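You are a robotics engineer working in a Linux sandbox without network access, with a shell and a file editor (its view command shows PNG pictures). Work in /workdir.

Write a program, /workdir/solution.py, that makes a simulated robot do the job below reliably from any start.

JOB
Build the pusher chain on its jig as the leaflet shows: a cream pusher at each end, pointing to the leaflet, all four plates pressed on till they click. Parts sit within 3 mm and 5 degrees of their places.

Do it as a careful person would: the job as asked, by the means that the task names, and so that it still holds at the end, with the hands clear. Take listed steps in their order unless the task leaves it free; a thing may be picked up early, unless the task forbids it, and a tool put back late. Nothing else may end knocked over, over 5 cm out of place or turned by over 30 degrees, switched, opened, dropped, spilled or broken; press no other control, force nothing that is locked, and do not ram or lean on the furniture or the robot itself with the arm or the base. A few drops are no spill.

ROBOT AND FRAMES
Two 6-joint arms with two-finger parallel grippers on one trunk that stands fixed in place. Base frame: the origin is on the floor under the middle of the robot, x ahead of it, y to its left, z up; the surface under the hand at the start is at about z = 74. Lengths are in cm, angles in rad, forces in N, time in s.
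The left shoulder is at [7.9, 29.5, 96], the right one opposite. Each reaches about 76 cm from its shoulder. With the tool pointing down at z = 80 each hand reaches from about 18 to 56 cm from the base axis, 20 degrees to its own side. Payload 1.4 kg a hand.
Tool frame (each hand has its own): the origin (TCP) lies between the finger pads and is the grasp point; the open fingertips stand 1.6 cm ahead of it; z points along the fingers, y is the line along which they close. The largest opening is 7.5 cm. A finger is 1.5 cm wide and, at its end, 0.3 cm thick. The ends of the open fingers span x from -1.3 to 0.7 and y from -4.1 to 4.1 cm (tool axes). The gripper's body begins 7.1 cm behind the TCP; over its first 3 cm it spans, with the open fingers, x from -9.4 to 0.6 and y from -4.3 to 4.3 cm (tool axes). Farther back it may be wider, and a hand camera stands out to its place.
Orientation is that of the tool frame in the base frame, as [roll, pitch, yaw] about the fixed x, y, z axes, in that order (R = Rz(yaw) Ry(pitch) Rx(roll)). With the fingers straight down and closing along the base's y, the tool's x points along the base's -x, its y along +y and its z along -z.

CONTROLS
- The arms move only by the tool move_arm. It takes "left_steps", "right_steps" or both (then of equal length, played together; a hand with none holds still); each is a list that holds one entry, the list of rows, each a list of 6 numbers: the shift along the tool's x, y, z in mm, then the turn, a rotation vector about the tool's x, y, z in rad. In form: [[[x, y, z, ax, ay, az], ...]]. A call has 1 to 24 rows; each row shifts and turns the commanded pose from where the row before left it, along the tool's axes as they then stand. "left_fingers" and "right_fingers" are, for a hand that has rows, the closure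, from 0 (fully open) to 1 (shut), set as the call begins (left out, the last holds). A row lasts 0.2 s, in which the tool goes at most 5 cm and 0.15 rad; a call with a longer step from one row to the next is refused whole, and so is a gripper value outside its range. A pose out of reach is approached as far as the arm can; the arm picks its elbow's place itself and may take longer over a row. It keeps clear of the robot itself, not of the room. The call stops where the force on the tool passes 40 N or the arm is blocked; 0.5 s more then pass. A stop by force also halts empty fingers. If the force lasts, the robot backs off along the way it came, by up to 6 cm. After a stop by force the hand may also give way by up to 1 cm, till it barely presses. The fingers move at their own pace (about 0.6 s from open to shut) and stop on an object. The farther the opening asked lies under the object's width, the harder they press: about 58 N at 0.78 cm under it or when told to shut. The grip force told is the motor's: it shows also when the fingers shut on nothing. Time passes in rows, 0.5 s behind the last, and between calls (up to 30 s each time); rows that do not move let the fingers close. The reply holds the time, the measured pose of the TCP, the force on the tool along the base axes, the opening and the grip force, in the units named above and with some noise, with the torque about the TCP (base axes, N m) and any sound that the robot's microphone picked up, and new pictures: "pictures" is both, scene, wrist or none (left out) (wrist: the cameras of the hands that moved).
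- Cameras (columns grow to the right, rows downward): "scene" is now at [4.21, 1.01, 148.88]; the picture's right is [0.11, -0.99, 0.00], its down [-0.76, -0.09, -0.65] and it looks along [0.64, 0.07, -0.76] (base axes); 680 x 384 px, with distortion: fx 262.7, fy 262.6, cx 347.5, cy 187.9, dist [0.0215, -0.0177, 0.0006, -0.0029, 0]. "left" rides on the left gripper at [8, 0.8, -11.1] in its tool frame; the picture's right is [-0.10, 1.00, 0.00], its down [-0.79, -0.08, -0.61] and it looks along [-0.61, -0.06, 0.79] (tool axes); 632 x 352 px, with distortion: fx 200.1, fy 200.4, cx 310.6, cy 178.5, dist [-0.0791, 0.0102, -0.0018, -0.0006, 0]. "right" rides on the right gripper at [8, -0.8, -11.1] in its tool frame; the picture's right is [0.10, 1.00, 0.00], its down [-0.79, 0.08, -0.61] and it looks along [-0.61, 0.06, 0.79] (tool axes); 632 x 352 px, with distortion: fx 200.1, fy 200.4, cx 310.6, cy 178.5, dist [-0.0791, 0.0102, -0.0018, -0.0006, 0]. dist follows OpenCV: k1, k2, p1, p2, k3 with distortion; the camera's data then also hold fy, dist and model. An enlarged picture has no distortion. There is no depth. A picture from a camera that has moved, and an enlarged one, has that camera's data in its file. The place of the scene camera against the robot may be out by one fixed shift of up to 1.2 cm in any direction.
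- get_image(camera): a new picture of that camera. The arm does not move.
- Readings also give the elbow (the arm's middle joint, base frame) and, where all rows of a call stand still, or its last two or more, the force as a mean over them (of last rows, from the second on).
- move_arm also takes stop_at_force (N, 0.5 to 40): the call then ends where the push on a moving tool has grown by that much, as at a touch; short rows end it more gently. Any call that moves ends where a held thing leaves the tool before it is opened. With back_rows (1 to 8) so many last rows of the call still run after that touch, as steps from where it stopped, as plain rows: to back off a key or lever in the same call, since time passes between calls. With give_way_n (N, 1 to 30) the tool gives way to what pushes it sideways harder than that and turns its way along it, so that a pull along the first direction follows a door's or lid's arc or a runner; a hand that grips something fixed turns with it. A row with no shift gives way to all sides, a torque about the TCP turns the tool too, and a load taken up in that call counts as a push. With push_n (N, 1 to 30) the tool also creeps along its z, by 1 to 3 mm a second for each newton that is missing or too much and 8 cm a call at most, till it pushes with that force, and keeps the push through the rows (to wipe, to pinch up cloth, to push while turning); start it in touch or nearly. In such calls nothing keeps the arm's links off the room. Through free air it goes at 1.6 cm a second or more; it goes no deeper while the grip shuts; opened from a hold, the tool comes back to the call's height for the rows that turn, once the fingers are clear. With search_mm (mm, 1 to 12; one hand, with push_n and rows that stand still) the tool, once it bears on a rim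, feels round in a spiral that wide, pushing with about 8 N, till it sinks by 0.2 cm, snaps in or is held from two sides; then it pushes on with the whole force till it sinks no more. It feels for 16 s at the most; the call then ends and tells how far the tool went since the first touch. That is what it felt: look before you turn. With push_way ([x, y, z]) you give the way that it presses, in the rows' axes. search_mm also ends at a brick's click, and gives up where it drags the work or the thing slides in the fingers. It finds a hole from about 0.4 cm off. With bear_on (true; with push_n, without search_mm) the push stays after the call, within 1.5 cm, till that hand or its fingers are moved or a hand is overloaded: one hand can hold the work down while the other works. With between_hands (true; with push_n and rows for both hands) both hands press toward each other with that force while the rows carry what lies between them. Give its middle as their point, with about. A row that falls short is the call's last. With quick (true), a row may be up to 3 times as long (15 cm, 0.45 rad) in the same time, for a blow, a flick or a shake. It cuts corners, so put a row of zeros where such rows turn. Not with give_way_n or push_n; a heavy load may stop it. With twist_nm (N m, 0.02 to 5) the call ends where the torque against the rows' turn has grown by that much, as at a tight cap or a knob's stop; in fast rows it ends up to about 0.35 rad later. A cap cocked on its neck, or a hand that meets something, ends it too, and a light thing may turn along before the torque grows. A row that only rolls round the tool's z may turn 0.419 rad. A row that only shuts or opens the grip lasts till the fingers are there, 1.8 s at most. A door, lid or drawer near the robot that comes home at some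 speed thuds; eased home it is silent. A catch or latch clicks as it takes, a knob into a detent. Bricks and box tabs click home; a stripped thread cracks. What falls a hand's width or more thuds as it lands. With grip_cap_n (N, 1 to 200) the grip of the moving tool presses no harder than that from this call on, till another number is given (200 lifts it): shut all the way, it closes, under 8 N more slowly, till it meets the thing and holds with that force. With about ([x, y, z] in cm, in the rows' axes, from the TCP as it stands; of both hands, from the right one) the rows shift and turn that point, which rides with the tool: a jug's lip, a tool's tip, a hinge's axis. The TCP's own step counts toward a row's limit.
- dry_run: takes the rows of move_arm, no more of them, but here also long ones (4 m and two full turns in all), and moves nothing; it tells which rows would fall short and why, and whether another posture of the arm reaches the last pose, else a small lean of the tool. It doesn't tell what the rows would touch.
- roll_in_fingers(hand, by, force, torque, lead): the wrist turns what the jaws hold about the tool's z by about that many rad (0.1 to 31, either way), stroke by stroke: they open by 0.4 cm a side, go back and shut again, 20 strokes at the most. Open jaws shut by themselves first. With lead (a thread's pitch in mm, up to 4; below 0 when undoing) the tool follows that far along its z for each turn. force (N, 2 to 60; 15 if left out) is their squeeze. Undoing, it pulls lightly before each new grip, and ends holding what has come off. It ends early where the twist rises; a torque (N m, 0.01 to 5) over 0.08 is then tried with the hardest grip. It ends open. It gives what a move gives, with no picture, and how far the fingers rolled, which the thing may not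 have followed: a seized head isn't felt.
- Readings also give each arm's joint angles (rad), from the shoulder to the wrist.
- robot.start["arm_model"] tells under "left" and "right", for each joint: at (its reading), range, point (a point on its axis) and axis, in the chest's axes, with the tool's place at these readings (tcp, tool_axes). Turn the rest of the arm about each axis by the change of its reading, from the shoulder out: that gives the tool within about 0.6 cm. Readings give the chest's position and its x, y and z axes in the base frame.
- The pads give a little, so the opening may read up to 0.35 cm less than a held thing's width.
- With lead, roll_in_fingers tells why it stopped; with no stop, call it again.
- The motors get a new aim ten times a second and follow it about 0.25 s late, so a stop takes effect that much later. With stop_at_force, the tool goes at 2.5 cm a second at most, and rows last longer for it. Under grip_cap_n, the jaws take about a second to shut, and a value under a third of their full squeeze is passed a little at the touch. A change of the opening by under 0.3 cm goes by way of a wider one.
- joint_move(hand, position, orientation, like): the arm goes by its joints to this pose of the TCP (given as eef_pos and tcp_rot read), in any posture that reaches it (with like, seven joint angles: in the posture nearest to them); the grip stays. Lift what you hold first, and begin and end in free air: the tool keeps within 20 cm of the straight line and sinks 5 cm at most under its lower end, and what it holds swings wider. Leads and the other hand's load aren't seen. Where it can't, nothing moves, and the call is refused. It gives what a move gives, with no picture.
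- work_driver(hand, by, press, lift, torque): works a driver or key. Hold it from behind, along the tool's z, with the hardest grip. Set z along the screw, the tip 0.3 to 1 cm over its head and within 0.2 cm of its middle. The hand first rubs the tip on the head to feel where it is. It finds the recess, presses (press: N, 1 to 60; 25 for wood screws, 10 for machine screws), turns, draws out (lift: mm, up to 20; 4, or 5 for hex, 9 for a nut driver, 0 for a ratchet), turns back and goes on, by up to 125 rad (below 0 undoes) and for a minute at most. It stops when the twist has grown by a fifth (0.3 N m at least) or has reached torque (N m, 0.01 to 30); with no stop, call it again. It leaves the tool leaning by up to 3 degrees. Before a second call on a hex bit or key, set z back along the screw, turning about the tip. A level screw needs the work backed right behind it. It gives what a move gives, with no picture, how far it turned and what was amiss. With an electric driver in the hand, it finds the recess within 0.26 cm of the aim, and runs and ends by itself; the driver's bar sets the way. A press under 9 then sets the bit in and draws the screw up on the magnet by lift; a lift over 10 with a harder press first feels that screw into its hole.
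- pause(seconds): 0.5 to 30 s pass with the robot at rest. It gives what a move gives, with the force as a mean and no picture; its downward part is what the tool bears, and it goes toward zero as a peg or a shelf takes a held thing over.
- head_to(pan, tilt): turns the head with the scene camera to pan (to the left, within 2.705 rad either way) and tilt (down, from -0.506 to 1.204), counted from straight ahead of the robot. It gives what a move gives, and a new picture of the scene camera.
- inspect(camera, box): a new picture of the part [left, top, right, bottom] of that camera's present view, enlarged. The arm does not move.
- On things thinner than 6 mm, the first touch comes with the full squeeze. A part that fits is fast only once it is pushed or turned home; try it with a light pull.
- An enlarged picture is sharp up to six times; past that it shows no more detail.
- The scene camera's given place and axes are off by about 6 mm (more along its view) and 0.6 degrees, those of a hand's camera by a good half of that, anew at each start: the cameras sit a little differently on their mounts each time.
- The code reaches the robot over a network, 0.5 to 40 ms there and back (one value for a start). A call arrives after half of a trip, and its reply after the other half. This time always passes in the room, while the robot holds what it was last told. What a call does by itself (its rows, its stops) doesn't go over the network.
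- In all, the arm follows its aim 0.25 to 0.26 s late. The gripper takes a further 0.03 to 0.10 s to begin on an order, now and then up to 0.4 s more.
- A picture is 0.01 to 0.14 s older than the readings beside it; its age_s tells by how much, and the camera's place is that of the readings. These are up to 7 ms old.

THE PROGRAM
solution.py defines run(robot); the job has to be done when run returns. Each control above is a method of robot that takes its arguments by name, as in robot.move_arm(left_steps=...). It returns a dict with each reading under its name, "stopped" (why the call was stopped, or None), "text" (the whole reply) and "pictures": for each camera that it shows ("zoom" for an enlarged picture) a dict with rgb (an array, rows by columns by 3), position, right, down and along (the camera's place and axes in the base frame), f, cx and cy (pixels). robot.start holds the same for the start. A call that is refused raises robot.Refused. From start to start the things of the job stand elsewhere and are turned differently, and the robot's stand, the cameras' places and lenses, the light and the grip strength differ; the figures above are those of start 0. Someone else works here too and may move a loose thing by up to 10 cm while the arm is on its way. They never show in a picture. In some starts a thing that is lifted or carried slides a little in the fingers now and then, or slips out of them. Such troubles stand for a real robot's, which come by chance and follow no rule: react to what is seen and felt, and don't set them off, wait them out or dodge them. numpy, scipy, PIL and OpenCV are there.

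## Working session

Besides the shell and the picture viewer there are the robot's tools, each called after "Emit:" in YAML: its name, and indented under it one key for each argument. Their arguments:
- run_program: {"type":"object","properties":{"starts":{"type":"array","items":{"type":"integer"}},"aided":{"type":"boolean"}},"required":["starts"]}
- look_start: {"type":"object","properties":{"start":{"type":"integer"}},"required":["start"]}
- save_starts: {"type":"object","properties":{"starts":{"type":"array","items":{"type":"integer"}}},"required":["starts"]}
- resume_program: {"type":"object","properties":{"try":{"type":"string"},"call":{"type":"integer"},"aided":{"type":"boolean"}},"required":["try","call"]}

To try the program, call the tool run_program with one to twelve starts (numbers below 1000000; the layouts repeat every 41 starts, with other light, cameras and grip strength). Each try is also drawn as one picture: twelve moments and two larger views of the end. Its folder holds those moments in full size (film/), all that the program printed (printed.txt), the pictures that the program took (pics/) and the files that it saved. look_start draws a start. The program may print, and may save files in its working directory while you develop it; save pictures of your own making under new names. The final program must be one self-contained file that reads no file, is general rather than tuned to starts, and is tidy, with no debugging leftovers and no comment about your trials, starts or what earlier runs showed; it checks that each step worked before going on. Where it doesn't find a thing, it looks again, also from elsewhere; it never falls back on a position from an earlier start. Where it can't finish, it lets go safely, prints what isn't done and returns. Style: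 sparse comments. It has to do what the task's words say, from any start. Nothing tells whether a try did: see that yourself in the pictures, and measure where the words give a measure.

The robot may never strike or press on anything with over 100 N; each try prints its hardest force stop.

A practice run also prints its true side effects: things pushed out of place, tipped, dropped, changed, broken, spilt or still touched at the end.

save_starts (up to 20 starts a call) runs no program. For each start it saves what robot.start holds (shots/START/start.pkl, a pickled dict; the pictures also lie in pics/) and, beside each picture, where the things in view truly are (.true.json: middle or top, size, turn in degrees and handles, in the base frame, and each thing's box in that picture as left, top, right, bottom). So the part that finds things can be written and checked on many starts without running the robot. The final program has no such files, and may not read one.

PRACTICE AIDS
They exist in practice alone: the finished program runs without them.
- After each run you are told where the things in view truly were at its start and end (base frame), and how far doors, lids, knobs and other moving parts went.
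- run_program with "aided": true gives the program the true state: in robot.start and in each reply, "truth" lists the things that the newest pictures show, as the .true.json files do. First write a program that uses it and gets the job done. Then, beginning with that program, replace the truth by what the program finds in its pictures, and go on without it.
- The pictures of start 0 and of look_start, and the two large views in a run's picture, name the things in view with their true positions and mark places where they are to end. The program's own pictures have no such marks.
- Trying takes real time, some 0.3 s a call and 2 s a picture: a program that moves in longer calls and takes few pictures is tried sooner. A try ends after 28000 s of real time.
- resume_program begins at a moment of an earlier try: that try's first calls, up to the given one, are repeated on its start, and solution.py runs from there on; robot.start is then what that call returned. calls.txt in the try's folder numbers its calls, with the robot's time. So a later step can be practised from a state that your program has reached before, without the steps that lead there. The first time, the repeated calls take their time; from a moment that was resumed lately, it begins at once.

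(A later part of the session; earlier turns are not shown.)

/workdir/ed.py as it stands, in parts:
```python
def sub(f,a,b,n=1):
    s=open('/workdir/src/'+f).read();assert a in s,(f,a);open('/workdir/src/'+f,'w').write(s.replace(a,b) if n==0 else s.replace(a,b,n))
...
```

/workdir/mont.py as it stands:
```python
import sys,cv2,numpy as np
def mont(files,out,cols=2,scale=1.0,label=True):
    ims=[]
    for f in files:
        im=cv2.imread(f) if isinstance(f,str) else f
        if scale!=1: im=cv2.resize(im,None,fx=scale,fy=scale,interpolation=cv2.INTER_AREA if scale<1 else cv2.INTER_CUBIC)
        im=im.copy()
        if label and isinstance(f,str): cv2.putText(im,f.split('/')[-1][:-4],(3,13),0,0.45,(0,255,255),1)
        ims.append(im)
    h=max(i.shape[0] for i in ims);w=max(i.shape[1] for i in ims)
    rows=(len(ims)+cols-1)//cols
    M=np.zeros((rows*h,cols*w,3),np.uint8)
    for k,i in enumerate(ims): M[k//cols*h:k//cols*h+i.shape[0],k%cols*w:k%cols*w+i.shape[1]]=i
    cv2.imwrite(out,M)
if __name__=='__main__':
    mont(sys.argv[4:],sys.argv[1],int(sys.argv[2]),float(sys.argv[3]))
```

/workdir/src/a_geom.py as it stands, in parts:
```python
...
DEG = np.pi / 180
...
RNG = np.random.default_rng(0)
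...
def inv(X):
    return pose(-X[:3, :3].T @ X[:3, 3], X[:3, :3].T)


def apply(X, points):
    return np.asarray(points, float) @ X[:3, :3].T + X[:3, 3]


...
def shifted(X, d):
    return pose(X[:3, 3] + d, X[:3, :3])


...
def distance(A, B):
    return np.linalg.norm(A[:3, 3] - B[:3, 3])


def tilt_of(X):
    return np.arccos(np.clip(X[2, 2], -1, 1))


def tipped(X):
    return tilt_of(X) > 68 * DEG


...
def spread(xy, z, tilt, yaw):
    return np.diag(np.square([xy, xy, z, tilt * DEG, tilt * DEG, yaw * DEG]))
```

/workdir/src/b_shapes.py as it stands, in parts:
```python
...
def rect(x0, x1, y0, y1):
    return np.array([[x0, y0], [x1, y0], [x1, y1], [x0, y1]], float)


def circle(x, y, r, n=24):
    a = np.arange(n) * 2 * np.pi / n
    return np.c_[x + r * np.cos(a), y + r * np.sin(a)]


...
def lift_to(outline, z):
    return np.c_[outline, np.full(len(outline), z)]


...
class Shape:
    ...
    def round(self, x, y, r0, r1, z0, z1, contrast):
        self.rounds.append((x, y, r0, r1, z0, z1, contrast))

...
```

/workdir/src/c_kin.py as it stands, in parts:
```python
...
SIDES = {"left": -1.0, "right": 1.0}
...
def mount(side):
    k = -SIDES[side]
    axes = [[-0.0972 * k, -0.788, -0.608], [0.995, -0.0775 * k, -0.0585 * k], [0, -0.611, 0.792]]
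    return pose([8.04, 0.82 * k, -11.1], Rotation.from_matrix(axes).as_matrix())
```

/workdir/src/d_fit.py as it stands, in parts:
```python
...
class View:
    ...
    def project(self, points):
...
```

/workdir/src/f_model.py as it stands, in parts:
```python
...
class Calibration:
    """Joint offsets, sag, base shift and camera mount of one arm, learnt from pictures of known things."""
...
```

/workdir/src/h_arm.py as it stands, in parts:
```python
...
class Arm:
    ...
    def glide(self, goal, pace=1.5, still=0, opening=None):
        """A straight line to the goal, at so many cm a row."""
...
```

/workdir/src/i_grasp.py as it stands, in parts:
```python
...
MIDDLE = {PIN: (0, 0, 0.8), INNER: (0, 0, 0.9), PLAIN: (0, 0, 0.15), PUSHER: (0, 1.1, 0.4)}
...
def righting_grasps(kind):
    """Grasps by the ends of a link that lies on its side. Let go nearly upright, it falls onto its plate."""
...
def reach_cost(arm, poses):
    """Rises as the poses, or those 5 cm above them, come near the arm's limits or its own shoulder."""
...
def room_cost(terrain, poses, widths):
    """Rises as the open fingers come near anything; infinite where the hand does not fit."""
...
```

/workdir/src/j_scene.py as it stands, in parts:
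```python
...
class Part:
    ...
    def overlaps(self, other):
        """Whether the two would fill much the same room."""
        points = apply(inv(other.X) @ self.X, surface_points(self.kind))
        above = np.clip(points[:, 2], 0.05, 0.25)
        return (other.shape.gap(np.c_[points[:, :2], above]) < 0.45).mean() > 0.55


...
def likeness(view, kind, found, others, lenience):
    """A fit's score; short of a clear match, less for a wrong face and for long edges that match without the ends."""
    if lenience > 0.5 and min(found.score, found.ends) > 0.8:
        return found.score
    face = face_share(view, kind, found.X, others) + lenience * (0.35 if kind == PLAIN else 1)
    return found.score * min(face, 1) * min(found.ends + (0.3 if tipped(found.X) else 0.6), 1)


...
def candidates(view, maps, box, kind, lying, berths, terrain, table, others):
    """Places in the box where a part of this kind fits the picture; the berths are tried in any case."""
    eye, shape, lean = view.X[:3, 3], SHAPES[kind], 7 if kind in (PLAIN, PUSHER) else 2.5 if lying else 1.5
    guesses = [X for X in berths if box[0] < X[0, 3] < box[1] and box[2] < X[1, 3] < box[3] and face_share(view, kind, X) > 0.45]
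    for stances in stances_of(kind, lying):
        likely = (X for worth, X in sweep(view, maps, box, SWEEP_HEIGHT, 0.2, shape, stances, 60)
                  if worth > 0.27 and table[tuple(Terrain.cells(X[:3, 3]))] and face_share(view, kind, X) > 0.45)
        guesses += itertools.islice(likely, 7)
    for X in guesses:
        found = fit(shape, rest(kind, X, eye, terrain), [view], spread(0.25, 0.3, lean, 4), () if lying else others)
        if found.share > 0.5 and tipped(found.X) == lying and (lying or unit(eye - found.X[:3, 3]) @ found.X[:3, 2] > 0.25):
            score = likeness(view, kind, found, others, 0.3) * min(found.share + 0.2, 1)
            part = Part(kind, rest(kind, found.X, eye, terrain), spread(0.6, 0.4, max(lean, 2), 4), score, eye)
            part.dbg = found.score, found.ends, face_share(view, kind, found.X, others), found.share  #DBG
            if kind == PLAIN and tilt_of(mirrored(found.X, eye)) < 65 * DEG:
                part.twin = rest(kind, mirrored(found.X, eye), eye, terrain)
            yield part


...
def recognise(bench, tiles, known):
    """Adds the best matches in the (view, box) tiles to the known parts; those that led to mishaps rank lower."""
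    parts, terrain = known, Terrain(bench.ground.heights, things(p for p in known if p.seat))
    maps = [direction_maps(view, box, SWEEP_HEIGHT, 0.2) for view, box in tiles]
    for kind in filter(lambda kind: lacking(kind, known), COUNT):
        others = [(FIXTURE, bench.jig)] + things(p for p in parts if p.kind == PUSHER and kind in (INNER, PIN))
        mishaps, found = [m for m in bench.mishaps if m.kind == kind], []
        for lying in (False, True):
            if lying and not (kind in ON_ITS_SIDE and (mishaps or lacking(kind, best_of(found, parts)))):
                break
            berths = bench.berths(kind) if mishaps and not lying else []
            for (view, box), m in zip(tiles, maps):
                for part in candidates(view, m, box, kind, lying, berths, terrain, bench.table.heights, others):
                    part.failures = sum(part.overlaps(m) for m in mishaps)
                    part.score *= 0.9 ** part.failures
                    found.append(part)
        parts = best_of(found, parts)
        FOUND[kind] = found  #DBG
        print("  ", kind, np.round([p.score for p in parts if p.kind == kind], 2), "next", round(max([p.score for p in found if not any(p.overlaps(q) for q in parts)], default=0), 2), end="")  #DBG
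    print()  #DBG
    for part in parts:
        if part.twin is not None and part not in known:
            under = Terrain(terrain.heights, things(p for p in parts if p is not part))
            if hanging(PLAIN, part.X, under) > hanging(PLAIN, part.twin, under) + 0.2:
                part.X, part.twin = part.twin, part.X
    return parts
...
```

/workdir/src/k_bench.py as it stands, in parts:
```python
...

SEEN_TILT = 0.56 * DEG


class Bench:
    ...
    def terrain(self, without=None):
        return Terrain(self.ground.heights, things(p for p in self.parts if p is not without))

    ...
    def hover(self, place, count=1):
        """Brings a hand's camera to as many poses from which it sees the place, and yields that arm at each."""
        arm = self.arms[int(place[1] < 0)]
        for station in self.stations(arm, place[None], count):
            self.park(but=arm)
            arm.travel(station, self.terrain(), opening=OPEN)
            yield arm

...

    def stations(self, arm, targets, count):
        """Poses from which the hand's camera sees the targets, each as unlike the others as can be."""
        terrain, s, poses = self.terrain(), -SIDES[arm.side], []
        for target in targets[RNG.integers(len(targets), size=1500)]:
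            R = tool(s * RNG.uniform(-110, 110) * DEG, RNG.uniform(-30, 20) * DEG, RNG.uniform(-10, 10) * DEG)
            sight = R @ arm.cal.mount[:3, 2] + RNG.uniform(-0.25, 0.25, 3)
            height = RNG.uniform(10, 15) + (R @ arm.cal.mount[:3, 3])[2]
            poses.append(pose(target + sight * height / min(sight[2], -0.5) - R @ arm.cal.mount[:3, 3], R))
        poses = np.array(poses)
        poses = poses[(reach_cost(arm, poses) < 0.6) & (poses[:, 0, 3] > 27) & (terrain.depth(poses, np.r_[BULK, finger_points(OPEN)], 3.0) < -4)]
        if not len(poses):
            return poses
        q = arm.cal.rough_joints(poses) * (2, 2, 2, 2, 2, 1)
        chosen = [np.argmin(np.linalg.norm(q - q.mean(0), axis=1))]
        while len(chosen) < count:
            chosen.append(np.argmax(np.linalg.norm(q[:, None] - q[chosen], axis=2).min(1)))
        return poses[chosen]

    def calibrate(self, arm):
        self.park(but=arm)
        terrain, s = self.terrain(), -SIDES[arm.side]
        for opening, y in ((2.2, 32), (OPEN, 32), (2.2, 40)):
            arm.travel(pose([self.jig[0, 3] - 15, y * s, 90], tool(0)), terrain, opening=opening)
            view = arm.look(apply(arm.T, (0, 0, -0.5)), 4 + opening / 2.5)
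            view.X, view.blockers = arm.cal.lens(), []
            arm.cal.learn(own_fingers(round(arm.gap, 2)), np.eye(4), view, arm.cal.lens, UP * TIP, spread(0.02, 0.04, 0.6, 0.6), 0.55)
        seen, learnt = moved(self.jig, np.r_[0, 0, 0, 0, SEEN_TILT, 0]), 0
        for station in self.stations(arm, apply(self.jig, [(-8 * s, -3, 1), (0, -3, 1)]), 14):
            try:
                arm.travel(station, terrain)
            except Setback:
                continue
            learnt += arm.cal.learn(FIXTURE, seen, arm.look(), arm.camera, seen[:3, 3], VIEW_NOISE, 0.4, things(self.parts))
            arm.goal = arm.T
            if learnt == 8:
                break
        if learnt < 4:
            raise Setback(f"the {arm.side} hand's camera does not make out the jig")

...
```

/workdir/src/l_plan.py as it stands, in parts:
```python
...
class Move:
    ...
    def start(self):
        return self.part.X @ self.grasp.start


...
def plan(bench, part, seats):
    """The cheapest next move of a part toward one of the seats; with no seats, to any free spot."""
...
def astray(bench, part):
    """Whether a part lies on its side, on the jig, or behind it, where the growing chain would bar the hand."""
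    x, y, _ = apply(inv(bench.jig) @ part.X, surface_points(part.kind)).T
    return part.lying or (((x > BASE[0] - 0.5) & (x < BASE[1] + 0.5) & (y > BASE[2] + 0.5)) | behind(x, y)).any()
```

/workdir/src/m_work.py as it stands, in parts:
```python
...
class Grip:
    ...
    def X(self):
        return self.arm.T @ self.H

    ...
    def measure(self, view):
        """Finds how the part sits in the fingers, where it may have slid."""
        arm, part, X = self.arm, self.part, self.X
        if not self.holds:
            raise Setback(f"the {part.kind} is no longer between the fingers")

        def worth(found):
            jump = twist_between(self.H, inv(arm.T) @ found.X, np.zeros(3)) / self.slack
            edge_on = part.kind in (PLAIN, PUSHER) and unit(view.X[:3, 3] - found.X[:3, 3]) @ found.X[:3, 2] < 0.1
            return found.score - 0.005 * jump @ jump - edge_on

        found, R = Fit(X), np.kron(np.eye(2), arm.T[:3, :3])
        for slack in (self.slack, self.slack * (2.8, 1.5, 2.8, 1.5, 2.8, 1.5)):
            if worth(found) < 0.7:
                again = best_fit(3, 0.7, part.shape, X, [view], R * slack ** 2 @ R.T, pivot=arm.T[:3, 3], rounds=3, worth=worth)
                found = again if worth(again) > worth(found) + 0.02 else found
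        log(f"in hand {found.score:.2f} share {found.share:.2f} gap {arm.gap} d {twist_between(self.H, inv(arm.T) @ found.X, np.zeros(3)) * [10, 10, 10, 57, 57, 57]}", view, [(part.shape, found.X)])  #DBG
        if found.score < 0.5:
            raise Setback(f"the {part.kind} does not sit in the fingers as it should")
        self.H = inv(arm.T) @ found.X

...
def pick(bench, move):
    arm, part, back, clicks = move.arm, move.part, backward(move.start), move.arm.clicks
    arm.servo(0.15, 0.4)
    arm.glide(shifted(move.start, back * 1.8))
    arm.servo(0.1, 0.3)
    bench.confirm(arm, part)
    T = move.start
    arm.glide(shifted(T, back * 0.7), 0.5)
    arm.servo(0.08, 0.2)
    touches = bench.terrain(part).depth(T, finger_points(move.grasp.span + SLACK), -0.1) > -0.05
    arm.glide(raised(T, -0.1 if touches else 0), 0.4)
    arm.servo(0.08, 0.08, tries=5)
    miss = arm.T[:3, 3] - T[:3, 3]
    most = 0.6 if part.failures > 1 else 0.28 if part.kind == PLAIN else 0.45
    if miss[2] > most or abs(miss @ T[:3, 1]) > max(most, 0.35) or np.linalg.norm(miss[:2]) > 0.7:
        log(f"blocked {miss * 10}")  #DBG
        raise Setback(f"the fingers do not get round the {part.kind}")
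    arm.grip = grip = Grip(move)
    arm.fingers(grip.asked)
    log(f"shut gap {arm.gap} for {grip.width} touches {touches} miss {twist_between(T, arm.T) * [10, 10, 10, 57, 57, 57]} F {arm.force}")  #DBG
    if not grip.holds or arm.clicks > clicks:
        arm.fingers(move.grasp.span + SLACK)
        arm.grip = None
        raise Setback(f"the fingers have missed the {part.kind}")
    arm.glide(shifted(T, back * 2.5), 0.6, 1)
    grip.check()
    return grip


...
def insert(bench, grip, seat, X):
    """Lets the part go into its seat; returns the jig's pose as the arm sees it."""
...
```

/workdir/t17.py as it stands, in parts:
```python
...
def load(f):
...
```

```bash
cd /workdir; cat t17.py; cat t13.py; cat ed.py; ls runs/022_start*/drop*.pkl | tr '\n' ' '
```

```text
"""recognition on saved drops: t17.py run start.drop ..."""
exec(open('/workdir/dev.py').read())
import builtins;_p=builtins.print
def print(*a,**k):pass
def load(f):
    d=pickle.load(open(f,'rb'));b=Bench.__new__(Bench);b.jig=d['jig'];b.ground=Terrain(d['heights'].astype(float));b.table=Terrain(d['table'].astype(float))
    b.parts=[];b.mishaps=[Part(d['kind'],pose((0,0,0)),None)]
    for k,x in d['seated']:
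        seat=[s for st in STAGES for s in st if s.kind==k and abs(s.x-x)<.01][0];p=Part(k,b.jig@seat.pose(),None);p.seat=seat;b.parts.append(p)
    tiles=[]
    for i,(pic,box) in enumerate(d['tiles']):
        v=View(pic);v.X=raised(v.X,d['rise']);tiles.append((v,box));v.hand=False
        if 'views' in d and d['views'][i]['gap'] is not None:
            w=d['views'][i];v.X=w['X'];v.blockers=[(gripper(w['gap']),w['B'])];v.hand=True
    return d,b,tiles
if __name__=='__main__':
  fs=[f'runs/{sys.argv[1]}_start{a.split(".")[0]}/drop{a.split(".")[1]}.pkl' for a in sys.argv[2:]] or sorted(glob.glob(f'runs/{sys.argv[1]}_start*/drop*.pkl'))
  ims=[]
  for f in fs:
    d,b,tiles=load(f);kind=d['kind'];t0=time.time()
    keep=dict(COUNT)
    known=b.parts+[Part(k,X,None) for k,X in d['parts'] if k!=kind and not any(distance(X,p.X)<.01 for p in b.parts)]
    parts=recognise(b,tiles,known)
    _p(f,kind,f'{time.time()-t0:.0f}s')
    off={'pin link':[0,0,1.4],'inner link':[0,0,.9],'plain plate':[0,0,.15],'pusher plate':[0,2.8,.65]}[kind]
    ts=[t for t in d['truth'] if t['name']==kind]
    for p in sorted(FOUND.get(kind,[]),key=lambda p:-p.score):
        c=apply(p.X,off);t=min(ts,key=lambda t:np.linalg.norm(c-t['centre']));e=np.linalg.norm(c-t['centre'])
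        chosen=p in parts
        if (chosen and (e>1.3 or abs(min(t['tilt'],180-t['tilt']) -min(tilt_of(p.X)/DEG,180-tilt_of(p.X)/DEG))>12 or tipped(p.X))) or (not chosen and p.score>.3 and (e>1.3 or tipped(p.X)!=(68<t['tilt']<120) ) and not any(p.overlaps(q) and q.score>p.score+.15 for q in parts)):
            _p('   ','*' if chosen else ' ',f"{p.score:.2f} at {c} tilt {tilt_of(p.X)/DEG:.0f} err {e:.1f} true tilt {t['tilt']}",np.array(p.dbg))
    if lacking(kind,parts):_p('    LACKS')
exec(open('dev.py').read())
S={**pickle.load(open('surv0.pkl','rb')),**pickle.load(open('surv1.pkl','rb'))}
class A:
    def __init__(s,side):s.side=side;s.cal=Calibration(side)
def fake(s):
    b=Bench.__new__(Bench);d=S[s];b.jig=d['jig'];b.arms=[A(k) for k in SIDES];b.parts=[Part(k,X,None) for k,X in d['parts']]
    b.table=Terrain(np.kron(d['table'],np.ones((5,5))));b.ground=Terrain(np.kron(d['heights'],np.ones((5,5))),[(FIXTURE,b.jig)]);return b
def desc(m):
    T=m.X@m.grasp.G;return f"{m.arm.side[0]}{m.grasp.span}/{np.arccos(-T[2,2])/DEG:.0f}{'' if m.seat else '>'}{'' if m.goal is m.part else '*'}({m.cost:.1f})"
Bench.search=Bench.hover=lambda *a:()
if __name__=='__main__':
  for s in STARTS[int(sys.argv[1])::2]:
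    t0=time.time();b=fake(s);out=[]
    for st in STAGES:
        out.append('|')
        for k in range(16):
            if not b.open_seats(st):break
            try:m,_=choose(b,b.open_seats(st))
            except Setback as e:out.append('FAIL');break
            out.append(desc(m));m.part.X=m.X;m.part.seat=m.seat
    print(s,b.jig[:2,3].round(),round(time.time()-t0),' '.join(out))
def sub(f,a,b,n=1):
    s=open('/workdir/src/'+f).read();assert a in s,(f,a);open('/workdir/src/'+f,'w').write(s.replace(a,b) if n==0 else s.replace(a,b,n))
def between(f,a,b,new):
    s=open('/workdir/src/'+f).read();i=s.index(a);j=s.index(b,i) if b else len(s);open('/workdir/src/'+f,'w').write(s[:i]+new+s[j:])
runs/022_start0/drop1.pkl runs/022_start0/drop2.pkl runs/022_start1/drop1.pkl runs/022_start1/drop2.pkl runs/022_start1/drop3.pkl runs/022_start10/drop1.pkl runs/022_start10/drop2.pkl runs/022_start10/drop3.pkl runs/022_start10/drop4.pkl runs/022_start10/drop5.pkl runs/022_start15/drop1.pkl runs/022_start15/drop2.pkl runs/022_start15/drop3.pkl runs/022_start16/drop1.pkl runs/022_start16/drop2.pkl runs/022_start16/drop3.pkl runs/022_start16/drop4.pkl runs/022_start16/drop5.pkl runs/022_start2/drop1.pkl runs/022_start2/drop2.pkl runs/022_start2/drop3.pkl runs/022_start3/drop1.pkl runs/022_start3/drop2.pkl runs/022_start3/drop3.pkl runs/022_start4/drop1.pkl runs/022_start5/drop1.pkl runs/022_start5/drop2.pkl runs/022_start5/drop3.pkl runs/022_start6/drop1.pkl runs/022_start6/drop2.pkl runs/022_start7/drop1.pkl runs/022_start8/drop1.pkl runs/022_start8/drop2.pkl runs/022_start8/drop3.pkl 
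```

```bash
cd /workdir; for s in 0 3 4 5 6 7; do echo "--- $s"; grep -E 'DROP|Setback|NOT SEAT|STOP|CRASH|Not done|chain is built|blocked' runs/022_start$s/log.txt | cut -c1-110 | uniq -c | head -12; done
```

```text
--- 0
      1 Setback: the pin link does not sit in the fingers as it should
      1 DROP 1 pin link lay_table at [40.1  24.12 77.81]
      1 Setback: the held thing left the tool
      1 DROP 2 pin link lay_jig at [55.34  1.87 80.81]
      1 Setback: the held thing left the tool
      1 Setback: one pin link is not where it was seen
     19 Setback: no pin link is to be found within reach
      1 Not done: pin link 4, inner link 1, inner link 2, inner link 3, inner link 4, plain plate 1, plain plate 2, pu
--- 3
      1 DROP 1 pin link lay_jig at [52.6   8.84 79.08]
      1 Setback: the held thing left the tool
      1 DROP 2 inner link lay_jig at [ 50.14 -13.57  81.41]
      1 Setback: the held thing left the tool
      1 DROP 3 inner link lay_rack at [42.22  7.68 79.18]
      1 Setback: the held thing left the tool
     20 Setback: no inner link is to be found within reach
      1 Not done: inner link 2, plain plate 1, plain plate 2, pusher plate 1, pusher plate 2
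--- 4
      1 DROP 1 pin link lay_rack at [ 40.53 -10.93  79.26]
      1 Setback: the held thing left the tool
     22 Setback: no pin link is to be found within reach
      1 Not done: pin link 4, inner link 1, inner link 2, inner link 3, inner link 4, plain plate 1, plain plate 2, pu
--- 5
      1 DROP 1 pin link lay_rack at [34.98 -3.6  79.42]
      1 Setback: the held thing left the tool
      1 DROP 2 inner link lay_rack at [27.39 -8.26 79.38]
      1 Setback: the held thing left the tool
      1 DROP 3 inner link lay_jig at [43.17 -0.45 81.57]
      1 Setback: the held thing left the tool
      4 Setback: one inner link is not where it was seen
     16 Setback: no inner link is to be found within reach
      1 Not done: inner link 2, plain plate 1, plain plate 2, pusher plate 1, pusher plate 2
--- 6
      1 Setback: the inner link does not sit in the fingers as it should
      1 Setback: one inner link is not where it was seen
      1 DROP 1 pin link lay_jig at [54.08  7.12 77.94]
      1 Setback: the held thing left the tool
      1 DROP 2 pin link lay_jig at [58.88  2.19 80.58]
      1 Setback: the held thing left the tool
      1 NOT SEATED
      1 Setback: the pin link does not sit in the fingers as it should
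      1 NOT SEATED
      1 Setback: the left arm cannot reach that
      1 NOT SEATED
      1 Setback: the hand's camera does not make out the jig
--- 7
      1 DROP 1 pin link lay_jig at [45.13  0.34 79.58]
      1 Setback: the held thing left the tool
      1 Setback: one pin link is not where it was seen
      1 NOT SEATED
      1 Setback: the pin link is not where it was let go
      1 NOT SEATED
      1 Setback: the hand's camera does not make out the jig
      1 NOT SEATED
      1 Setback: the hand's camera does not make out the jig
      1 Setback: one pin link is not where it was seen
      1 STOP stopped in row 1 (left hand): the arm was blocked; the commanded pose is now the measured one [0.65 0.99 
      1 NOT SEATED
```

```bash
cd /workdir; grep -n -B28 -A32 -m1 'does not sit' runs/022_start6/log.txt | cut -c1-190
```

```text
52-  part pin link [53.22 24.2  74.02] tilt 0 score 0.74
53-  part pin link [54.65 35.68 74.03] tilt 1 score 0.72
54-  part pin link [36.84 40.46 74.05] tilt 1 score 0.68
55-  part plain plate [46.61  7.91 74.57] tilt 1 score 0.99
56-  part plain plate [ 50.04 -18.56  74.67] tilt 14 score 0.98
57-[1] locate pusher plate [0.72] ends 0.71 face 1.00 share 1.00 tilt 0.6 z 75.64 d [-4.54 -1.21  2.2   0.73 -0.14 -0.39]
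58-== pusher plate [56.29  6.33] right w1.2/1.2 pitch 38 to [ 58.98 -21.94  74.  ] cost 3.2
59-   servo 0 [ 0.78 -0.15 -1.54 -0.08  0.06 -0.19]
60-   servo 6 [-0.5   0.23  0.39  0.03 -0.13  0.02]
61-[2] locate pusher plate [0.7] ends 0.71 face 0.93 share 1.00 tilt 0.5 z 75.73 d [-0.21  0.78  0.86 -0.06  0.14  0.64]
62-   servo 6 [ 0.43  0.64  1.    0.08  0.04 -0.01]
63-   servo 4 [ 0.76  0.4  -0.52  0.25 -0.56 -0.04]
64-shut gap 1.07 for 1.2 touches False miss [-0.57 -0.3   0.77 -0.24  0.54  0.05] F [-2.82 -1.5  -0.13]
65-[3] in hand 0.69 share 0.68 gap 1.07 d [-1.25 -0.16  0.79 -0.19  0.46 -0.12]
66-   servo 0 [ 1.39 -1.16 -3.85  0.18  0.09  0.15]
67-[4] in hand 0.63 share 0.69 gap 1.07 d [ 0.65  0.09  0.45  0.07 -1.02  0.08]
68-   servo 6 [ 1.26  0.76  0.17  0.05 -0.07 -0.02]
69-[5] locate inner link [0.75] ends 0.82 face 1.00 share 0.69 tilt 0.7 z 74.06 d [-1.94 -0.51 -0.4   2.04  0.02  0.48]
70-== inner link [67.26 -6.2 ] right w1.8/1.8 pitch 45 to [ 52.72 -23.06  74.  ] cost 6.1
71-   servo 1 [-0.13 -0.16 -1.15 -0.21  0.2  -0.24]
72-   servo 1 [ 0.41  0.85  0.93 -0.17 -0.12  0.16]
73-[6] locate inner link [0.22] ends 0.41 face 0.00 share 0.34 tilt 0.7 z 74.52 d [-4.47  0.22  4.65 -0.07 -0.5   0.17]
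74-   servo 0 [ 0.16  0.77 -1.02 -0.15 -0.11  0.14]
75-   servo 4 [-1.42  0.18  0.47 -0.31  0.31  0.15]
76-shut gap 1.67 for 1.8 touches False miss [ 1.11 -0.34 -0.98  0.3  -0.31 -0.13] F [ 1.97  0.64 -0.27]
77-[7] in hand 0.44 share 0.73 gap 1.67 d [-3.12 -0.01 -1.48 -1.25  8.45  1.64]
78-   AGAIN check
79-[8] in hand 0.38 share 0.69 gap 1.67 d [-1.48  0.14 -0.86 -0.05  0.56  0.11]
80:Setback: the inner link does not sit in the fingers as it should
81-   servo 2 [ 0.23 -0.7   0.25  0.01  0.   -0.3 ]
82-   pusher plate [0.92 0.89] next 0.54
83-   inner link [0.88 0.84 0.83 0.74] next 0.19
84-   pin link [0.8  0.75 0.72 0.68] next 0.44
85-   plain plate [0.99 0.98] next 0.56
86-
87-  part pusher plate [ 59.54 -22.03  74.03] tilt 0 score 0.92
88-  part pusher plate [49.24 -9.91 74.49] tilt 11 score 0.89
89-  part inner link [36.18 -0.74 74.  ] tilt 1 score 0.88
90-  part inner link [ 45.41 -39.16  74.07] tilt 2 score 0.84
91-  part inner link [ 66.88 -44.18  74.  ] tilt 2 score 0.83
92-  part inner link [67.44 -6.07 74.07] tilt 3 score 0.74
93-  part pin link [40.95 23.   74.01] tilt 1 score 0.80
94-  part pin link [53.22 24.2  74.02] tilt 0 score 0.75
95-  part pin link [54.65 35.68 74.04] tilt 1 score 0.72
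96-  part pin link [36.84 40.46 74.06] tilt 1 score 0.68
97-  part plain plate [46.61  7.91 74.58] tilt 2 score 0.99
98-  part plain plate [ 50.05 -18.56  74.67] tilt 14 score 0.98
99-[9] locate inner link [0.11] ends 0.24 face 0.00 share 0.78 tilt 1.6 z 74.53 d [ 2.22  0.06  4.63  1.13 -0.4  -2.55]
100-[10] locate inner link [0.12] ends 0.27 face 0.00 share 0.78 tilt 1.7 z 74.58 d [ 0.76  0.35  5.18  1.03 -0.12 -4.99]
101-Setback: one inner link is not where it was seen
102-   pusher plate [0.92 0.89] next 0.54
103-   inner link [0.89 0.87 0.84 0.82] next 0.2
104-   pin link [0.79 0.74 0.72 0.69] next 0.43
105-   plain plate [0.99 0.98] next 0.55
106-
107-  part pusher plate [ 59.54 -22.03  74.03] tilt 0 score 0.92
108-  part pusher plate [49.25 -9.91 74.49] tilt 11 score 0.89
109-  part inner link [36.19 -0.74 73.99] tilt 1 score 0.89
110-  part inner link [67.14  2.86 74.01] tilt 1 score 0.87
111-  part inner link [ 45.41 -39.16  74.07] tilt 2 score 0.84
112-  part inner link [ 66.88 -44.18  74.  ] tilt 2 score 0.82
```

```bash
cd /workdir; python mont.py /tmp/m.png 3 0.8 runs/022_start6/v00{5,6,7,8,9}.jpg runs/022_start6/v011.jpg; sed -n 112,135p runs/022_start6/log.txt | cut -c1-190
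```

```text
  part inner link [ 66.88 -44.18  74.  ] tilt 2 score 0.82
  part pin link [40.93 22.98 74.05] tilt 1 score 0.79
  part pin link [53.23 24.2  74.02] tilt 0 score 0.74
  part pin link [54.65 35.68 74.03] tilt 1 score 0.72
  part pin link [36.84 40.46 74.05] tilt 1 score 0.69
  part plain plate [46.61  7.91 74.58] tilt 2 score 0.99
  part plain plate [ 50.04 -18.56  74.67] tilt 14 score 0.98
[11] locate inner link [0.8] ends 0.96 face 1.00 share 0.63 tilt 0.7 z 73.86 d [ 1.3   1.56 -1.46  0.44 -0.21 -0.02]
== inner link [67.27  3.02] left w1.8/1.8 pitch 45 to [61.29 20.6  74.  ] cost 8.0
   servo 7 [ 0.18 -0.69 -3.36  0.21  0.4  -0.02]
   servo 2 [ 0.04 -0.81 -2.22 -0.11 -0.28 -0.22]
[12] locate inner link [0.18] ends 0.31 face 0.70 share 0.34 tilt 1.2 z 74.24 d [-3.01  1.21  3.83  0.36  0.31 -0.36]
   servo 7 [ 0.24 -0.01  4.17 -0.01 -0.08 -0.18]
   servo 2 [ 0.52 -0.34 -0.49 -0.05  0.17 -0.01]
shut gap 1.65 for 1.8 touches False miss [-0.75  0.32  0.11  0.04 -0.11 -0.02] F [-2.36  1.29  0.49]
[13] in hand 0.67 share 0.68 gap 1.65 d [-0.04 -0.03  0.11 -0.48  0.34  0.61]
   servo 3 [-0.26 -1.61 -0.02 -0.23 -0.1  -0.02]
[14] in hand 0.74 share 0.68 gap 1.65 d [ 0.29 -0.03 -0.4  -0.04 -0.01 -0.06]
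   servo 1 [-0.19 -1.35 -1.88 -0.21  0.1  -0.35]
[15] locate pin link [0.84] ends 0.79 face 1.00 share 1.00 tilt 0.6 z 73.78 d [ 0.47  1.14 -2.7   0.37 -0.55 -0.01]
   servo 1 [ 0.52  0.17 -0.46 -0.02  0.32 -0.13]
   servo 0 [ 0.25  0.2  -2.18  0.16  0.09 -0.21]
[16] locate pin link [0.86] ends 0.82 face 0.98 share 1.00 tilt 0.5 z 73.74 d [-0.51  0.68 -0.44  0.11  0.05  0.1 ]
   servo 1 [ 0.03  0.39 -0.53  0.19 -0.16 -0.13]
```

View /tmp/m.png

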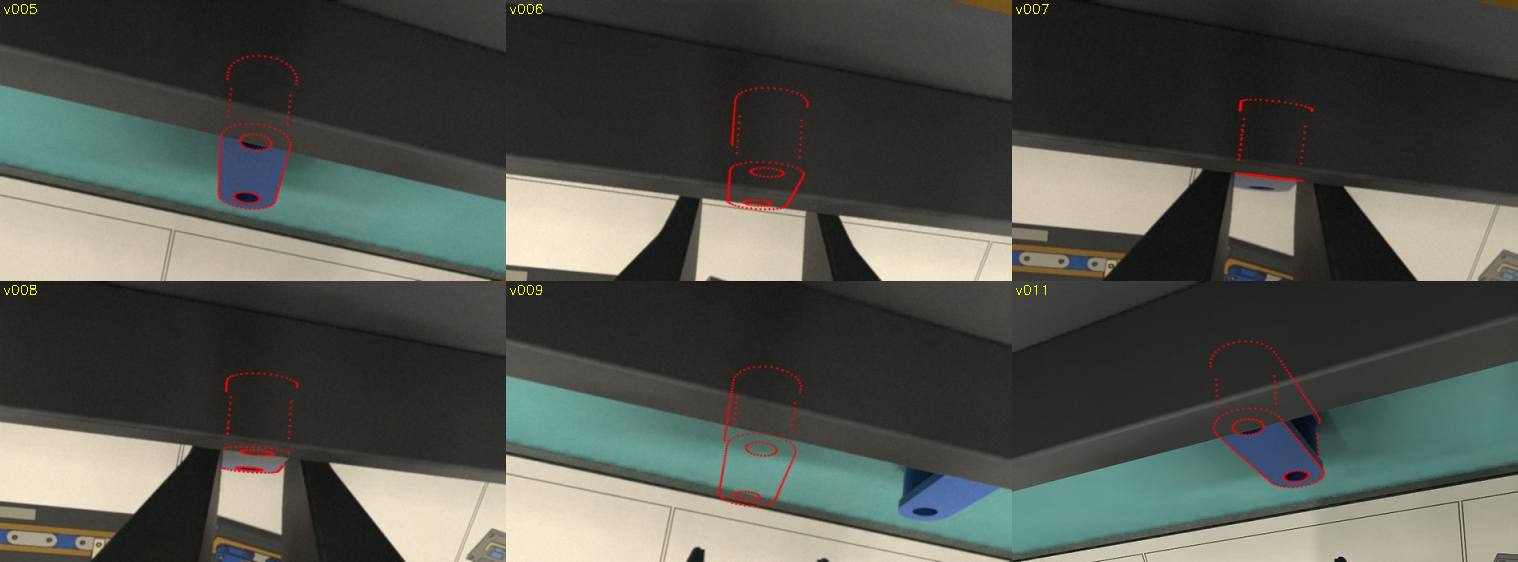

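```bash
cd /workdir; cat dev.py | head -40; cat > /tmp/rail.py <<'E'
exec(open('/workdir/t17.py').read().split("if __name__")[0])
import glob
ims=[]
for f in ['runs/022_start6/drop2.pkl','runs/022_start7/drop1.pkl','runs/022_start3/drop2.pkl','runs/022_start0/drop2.pkl']:
    d,b,tiles=load(f)
    for v,box in tiles[:3]:
        im=v.rgb[:,:,::-1].copy()
        for z,c in ((3.6,(0,0,255)),):
            P=apply(b.jig,lift_to(rect(-13.2,16.8,4.8,5.8),z))
            for i in range(4):
                for u in v.project(np.linspace(P[i],P[(i+1)%4],60)):cv2.circle(im,tuple(np.rint(u).astype(int).clip(-999,999)),1,c,-1)
        ims.append(cv2.resize(im,None,fx=.8,fy=.8))
cv2.imwrite('/tmp/m.png',np.vstack([np.hstack(ims[i:i+3]) for i in range(0,12,3)]))
E
python /tmp/rail.py
```

```text
import pickle,glob,time,sys,os
for f in sorted(glob.glob('/workdir/src/*.py')):
    exec(compile(open(f).read(),f,'exec'))
from mont import mont
np.set_printoptions(precision=3,suppress=True,linewidth=200)
STARTS=[0,1,2,4,5,6,7,10,11,13,15,16,17,18]
def data(s): return pickle.load(open(glob.glob(f'/workdir/runs/00[78]_start{s}/log.pkl')[0],'rb'))
def draw(view,items,k=1,im=None,others=()):
    if im is None: im=cv2.resize(view.rgb[:,:,::-1],None,fx=k,fy=k,interpolation=cv2.INTER_CUBIC)
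    for shape,X,*col in items:
        rows=shape.visible(apply(inv(X),view.X[:3,3]));P=apply(X,rows[:,:3]);P=P[view.shows(P,others)]
        for u in view.project(P): cv2.circle(im,tuple(np.rint(((u+.5)*k-.5)*8).astype(int)),6,col[0] if col else (0,0,255),-1,cv2.LINE_AA,3)
    return im
def crop(im,view,c,half,k=1,size=300):
    u=(view.project(c)[0]+.5)*k-.5;h=half*view.scale(c)*k
    return cv2.warpAffine(im,np.array([[size/2/h,0,size/2-u[0]*size/2/h],[0,size/2/h,size/2-u[1]*size/2/h]]),(size,size),flags=cv2.INTER_LINEAR)
def text(im,s,y=14): cv2.putText(im,s,(3,y),0,.45,(0,0,0),3);cv2.putText(im,s,(3,y),0,.45,(0,255,255),1);return im
MOUNT={s:mount(s) for s in SIDES}
def toolpose(e):
    r=e['r'];s=e['side'];return pose(r[s+'_eef_pos'],Rotation.from_euler('xyz',r[s+'_tcp_rot']).as_matrix())
def qof(e): return np.delete(np.array(e['r'][e['side']+'_joint angles']),2)
def handview(e,key='pic'):
    V=View(e[key]);gap=round(e['r'][e['side']+'_finger_gap'],1);V.blockers=[(gripper(gap),inv(MOUNT[e['side']]))];return V
def truepose(t):
    off={'pin link':[0,0,1.4],'inner link':[0,0,.9],'plain plate':[0,0,.15],'pusher plate':[0,2.8,.65]}[t['name']];R=rz(t['yaw']*DEG)
    return pose(np.array(t['centre'])-R@off,R)
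JIGS=pickle.load(open('/workdir/jigs.pkl','rb'))
```

View /tmp/m.png

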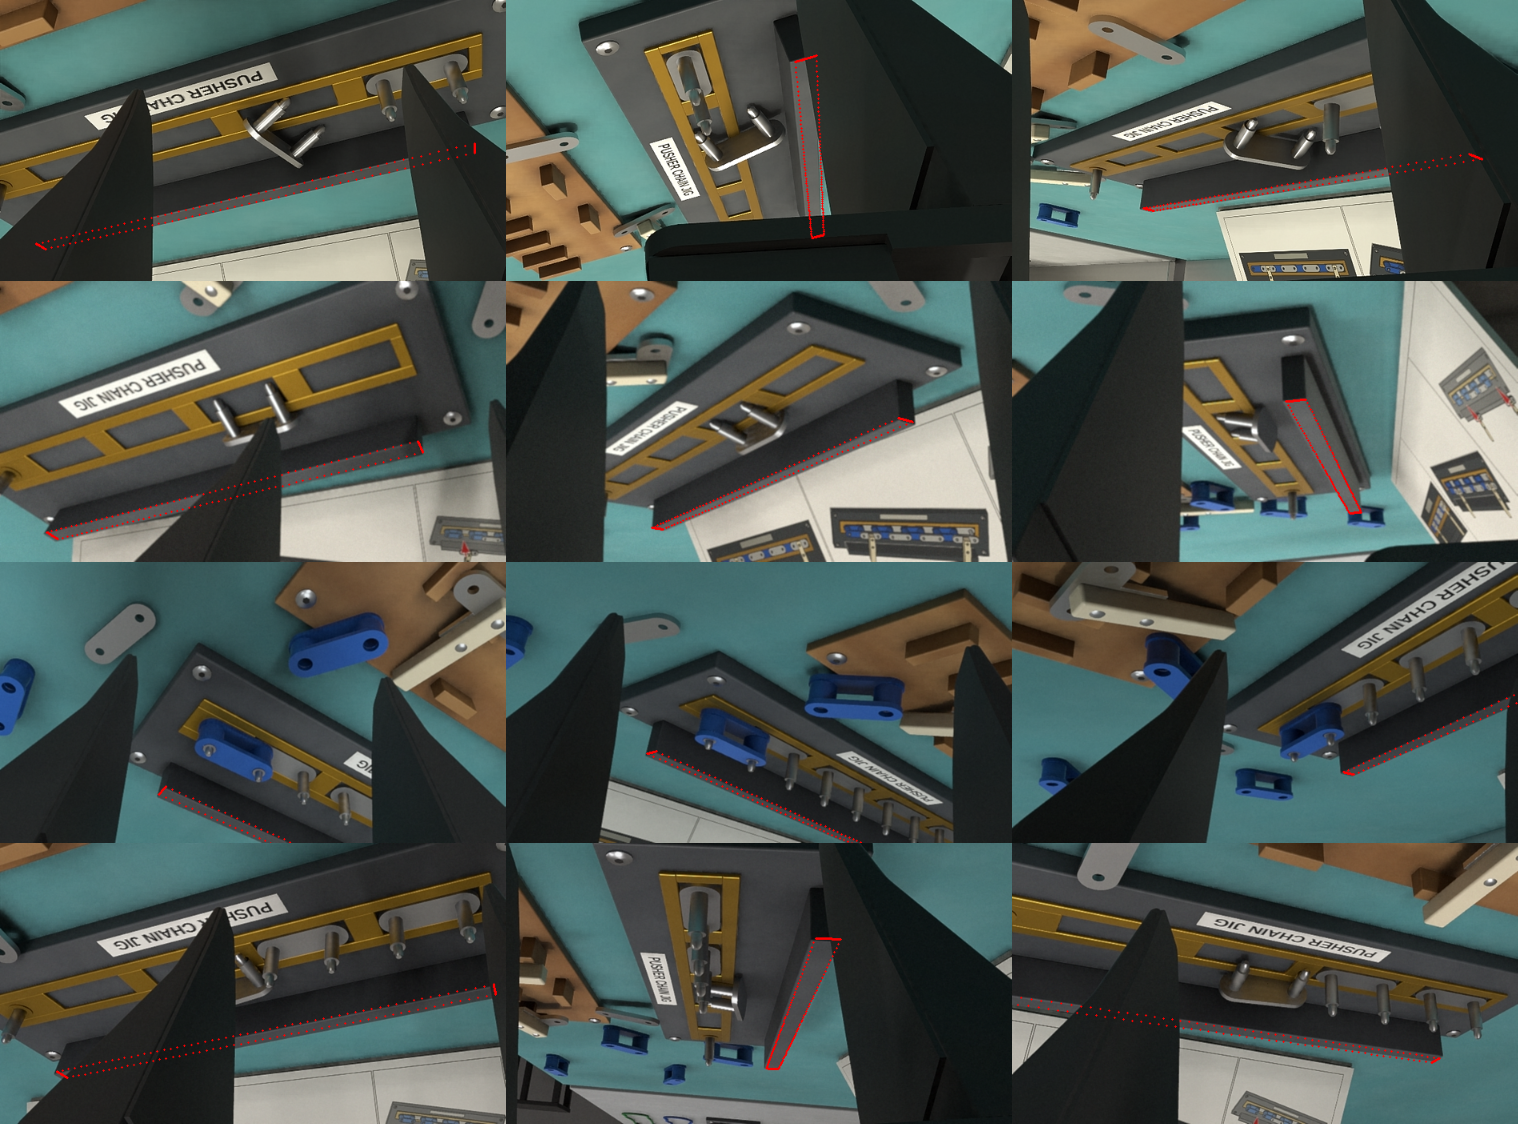

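```bash
cd /workdir
cat > /tmp/p1.py <<'E'
import sys;sys.path.insert(0,'/workdir')
from ed import *
sub('k_bench.py','for station in self.stations(arm, place[None], count):','for station in self.stations(arm, place[None], count, PAST_FINGERS, 0.03):')
sub('k_bench.py','SEEN_TILT = 0.56 * DEG\n','SEEN_TILT = 0.56 * DEG\nPAST_FINGERS = np.array([-0.25, 0, 0.97])\n')
sub('k_bench.py','''    def stations(self, arm, targets, count):
        """Poses from which the hand's camera sees the targets, each as unlike the others as can be."""''','''    def stations(self, arm, targets, count, way, scatter):
        """Poses from which the hand's camera sees the targets that way in the tool's axes, each as unlike the others as can be."""''')
sub('k_bench.py','sight = R @ arm.cal.mount[:3, 2] + RNG.uniform(-0.25, 0.25, 3)','sight = R @ way + RNG.uniform(-scatter, scatter, 3)')
sub('k_bench.py','(0, -3, 1)]), 14):','(0, -3, 1)]), 14, arm.cal.mount[:3, 2], 0.25):')
sub('j_scene.py','min(found.ends + (0.3 if tipped(found.X) else 0.6), 1)','min(found.ends + (lenience if tipped(found.X) else 0.6), 1)')
sub('j_scene.py','spread(0.6, 0.4, max(lean, 2), 4), score, eye)','spread(0.6, 0.4, max(lean, 2), 7 if lying else 4), score, eye)')
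sub('j_scene.py','part.failures = sum(part.overlaps(m) for m in mishaps)','part.failures = sum(m.lying == lying and part.overlaps(m) for m in mishaps)')
sub('m_work.py','if found.score < 0.5:','if found.score < (0.3 if part.lying else 0.5):')
sub('m_work.py','arm.glide(shifted(T, back * 2.5), 0.6, 1)','arm.glide(shifted(T, back * (4.5 if astray(bench, part) else 2.5)), 0.6, 1)')
E
python /tmp/p1.py
cat > t18.py <<'E'
"""planning for lying links on saved drops: t18.py run start.drop ..."""
exec(open('/workdir/t17.py').read().split("if __name__")[0])
class A:
    def __init__(s,side):s.side=side;s.cal=Calibration(side)
for a in sys.argv[2:]:
    f=f'runs/{sys.argv[1]}_start{a.split(".")[0]}/drop{a.split(".")[1]}.pkl'
    d,b,tiles=load(f);kind=d['kind'];b.arms=[A(k) for k in SIDES]
    b.parts+= [Part(k,X,None) for k,X in d['parts'] if not any(distance(X,p.X)<.01 for p in b.parts)]
    ts=[t for t in d['truth'] if t['name']==kind and 30<t['tilt']<150]
    _p(a,kind,[(t['centre'],t['tilt']) for t in ts])
    for p in b.parts:
        if p.lying:
            gs=righting_grasps(p.kind);T=b.terrain(p);P=p.X@np.array([g.start for g in gs]);W=np.array([g.span for g in gs])
            L=apply(inv(b.jig)@p.X,MIDDLE[kind])
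            m=plan(b,p,())
            _p('    at',L,'tilt',round(tilt_of(p.X)/DEG),'axis',(inv(b.jig)@p.X)[:3,0],'reach',[int(np.isfinite(reach_cost(x,P)).sum()) for x in b.arms],'room',int(np.isfinite(room_cost(T,P,W)).sum()),'of',len(gs),'cost',round(m.cost,1),m.grasp and (m.grasp.width,round(tilt_of(m.X)/DEG)))
E
python t18.py 022 0.1 0.2 1.1 1.2 1.3 2.1 2.2 2.3 3.1 3.2 3.3 4.1 5.1 5.2 5.3 6.1 6.2 7.1
```

```text
0.1 pin link []
0.2 pin link [([53.4, 0.0, 75.9], 97)]
1.1 pin link []
1.2 pin link [([40.6, 29.4, 74.6], 105)]
    at [-21.746  -7.344   0.813] tilt 108 axis [-0.536 -0.843 -0.039] reach [75, 0] room 110 of 110 cost 2.0 (5.4, 36)
1.3 inner link [([50.9, -15.7, 74.9], 90)]
    at [22.531  3.634  0.919] tilt 88 axis [-0.505 -0.863  0.023] reach [0, 35] room 85 of 110 cost 2.0 (5.4, 158)
2.1 pin link [([42.9, 27.5, 74.6], 105)]
    at [-19.895 -10.206   0.904] tilt 107 axis [-0.222 -0.972  0.072] reach [105, 0] room 110 of 110 cost 2.0 (5.4, 28)
2.2 inner link []
2.3 inner link []
3.1 pin link []
3.2 inner link []
3.3 inner link [([45.5, 6.3, 75.1], 88)]
    at [-4.571 -7.002  1.144] tilt 92 axis [-0.215 -0.967  0.136] reach [70, 20] room 0 of 110 cost inf None
4.1 pin link [([41.0, -13.0, 74.8], 105)]
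    at [ 9.3   -6.702  0.938] tilt 105 axis [-0.349  0.931 -0.109] reach [20, 110] room 0 of 110 cost inf None
5.1 pin link []
5.2 inner link []
5.3 inner link [([45.4, -0.4, 76.1], 90)]
    at [7.191 3.023 2.227] tilt 85 axis [-0.999  0.039 -0.027] reach [35, 35] room 60 of 110 cost 2.1 (5.4, 158)
6.1 pin link [([54.3, 9.5, 75.7], 113)]
    at [-7.143 -2.844  1.981] tilt 112 axis [ 0.516 -0.853 -0.084] reach [35, 0] room 110 of 110 cost 2.1 (5.4, 28)
6.2 pin link [([58.8, 5.0, 75.9], 110)]
    at [-2.74   1.561  2.123] tilt 110 axis [ 0.324 -0.946  0.024] reach [15, 0] room 0 of 110 cost inf None
7.1 pin link [([43.2, 0.8, 75.8], 105)]
    at [-4.629  1.389  2.017] tilt 104 axis [ 1.    -0.012 -0.015] reach [35, 30] room 65 of 110 cost 2.1 (5.4, 28)
```

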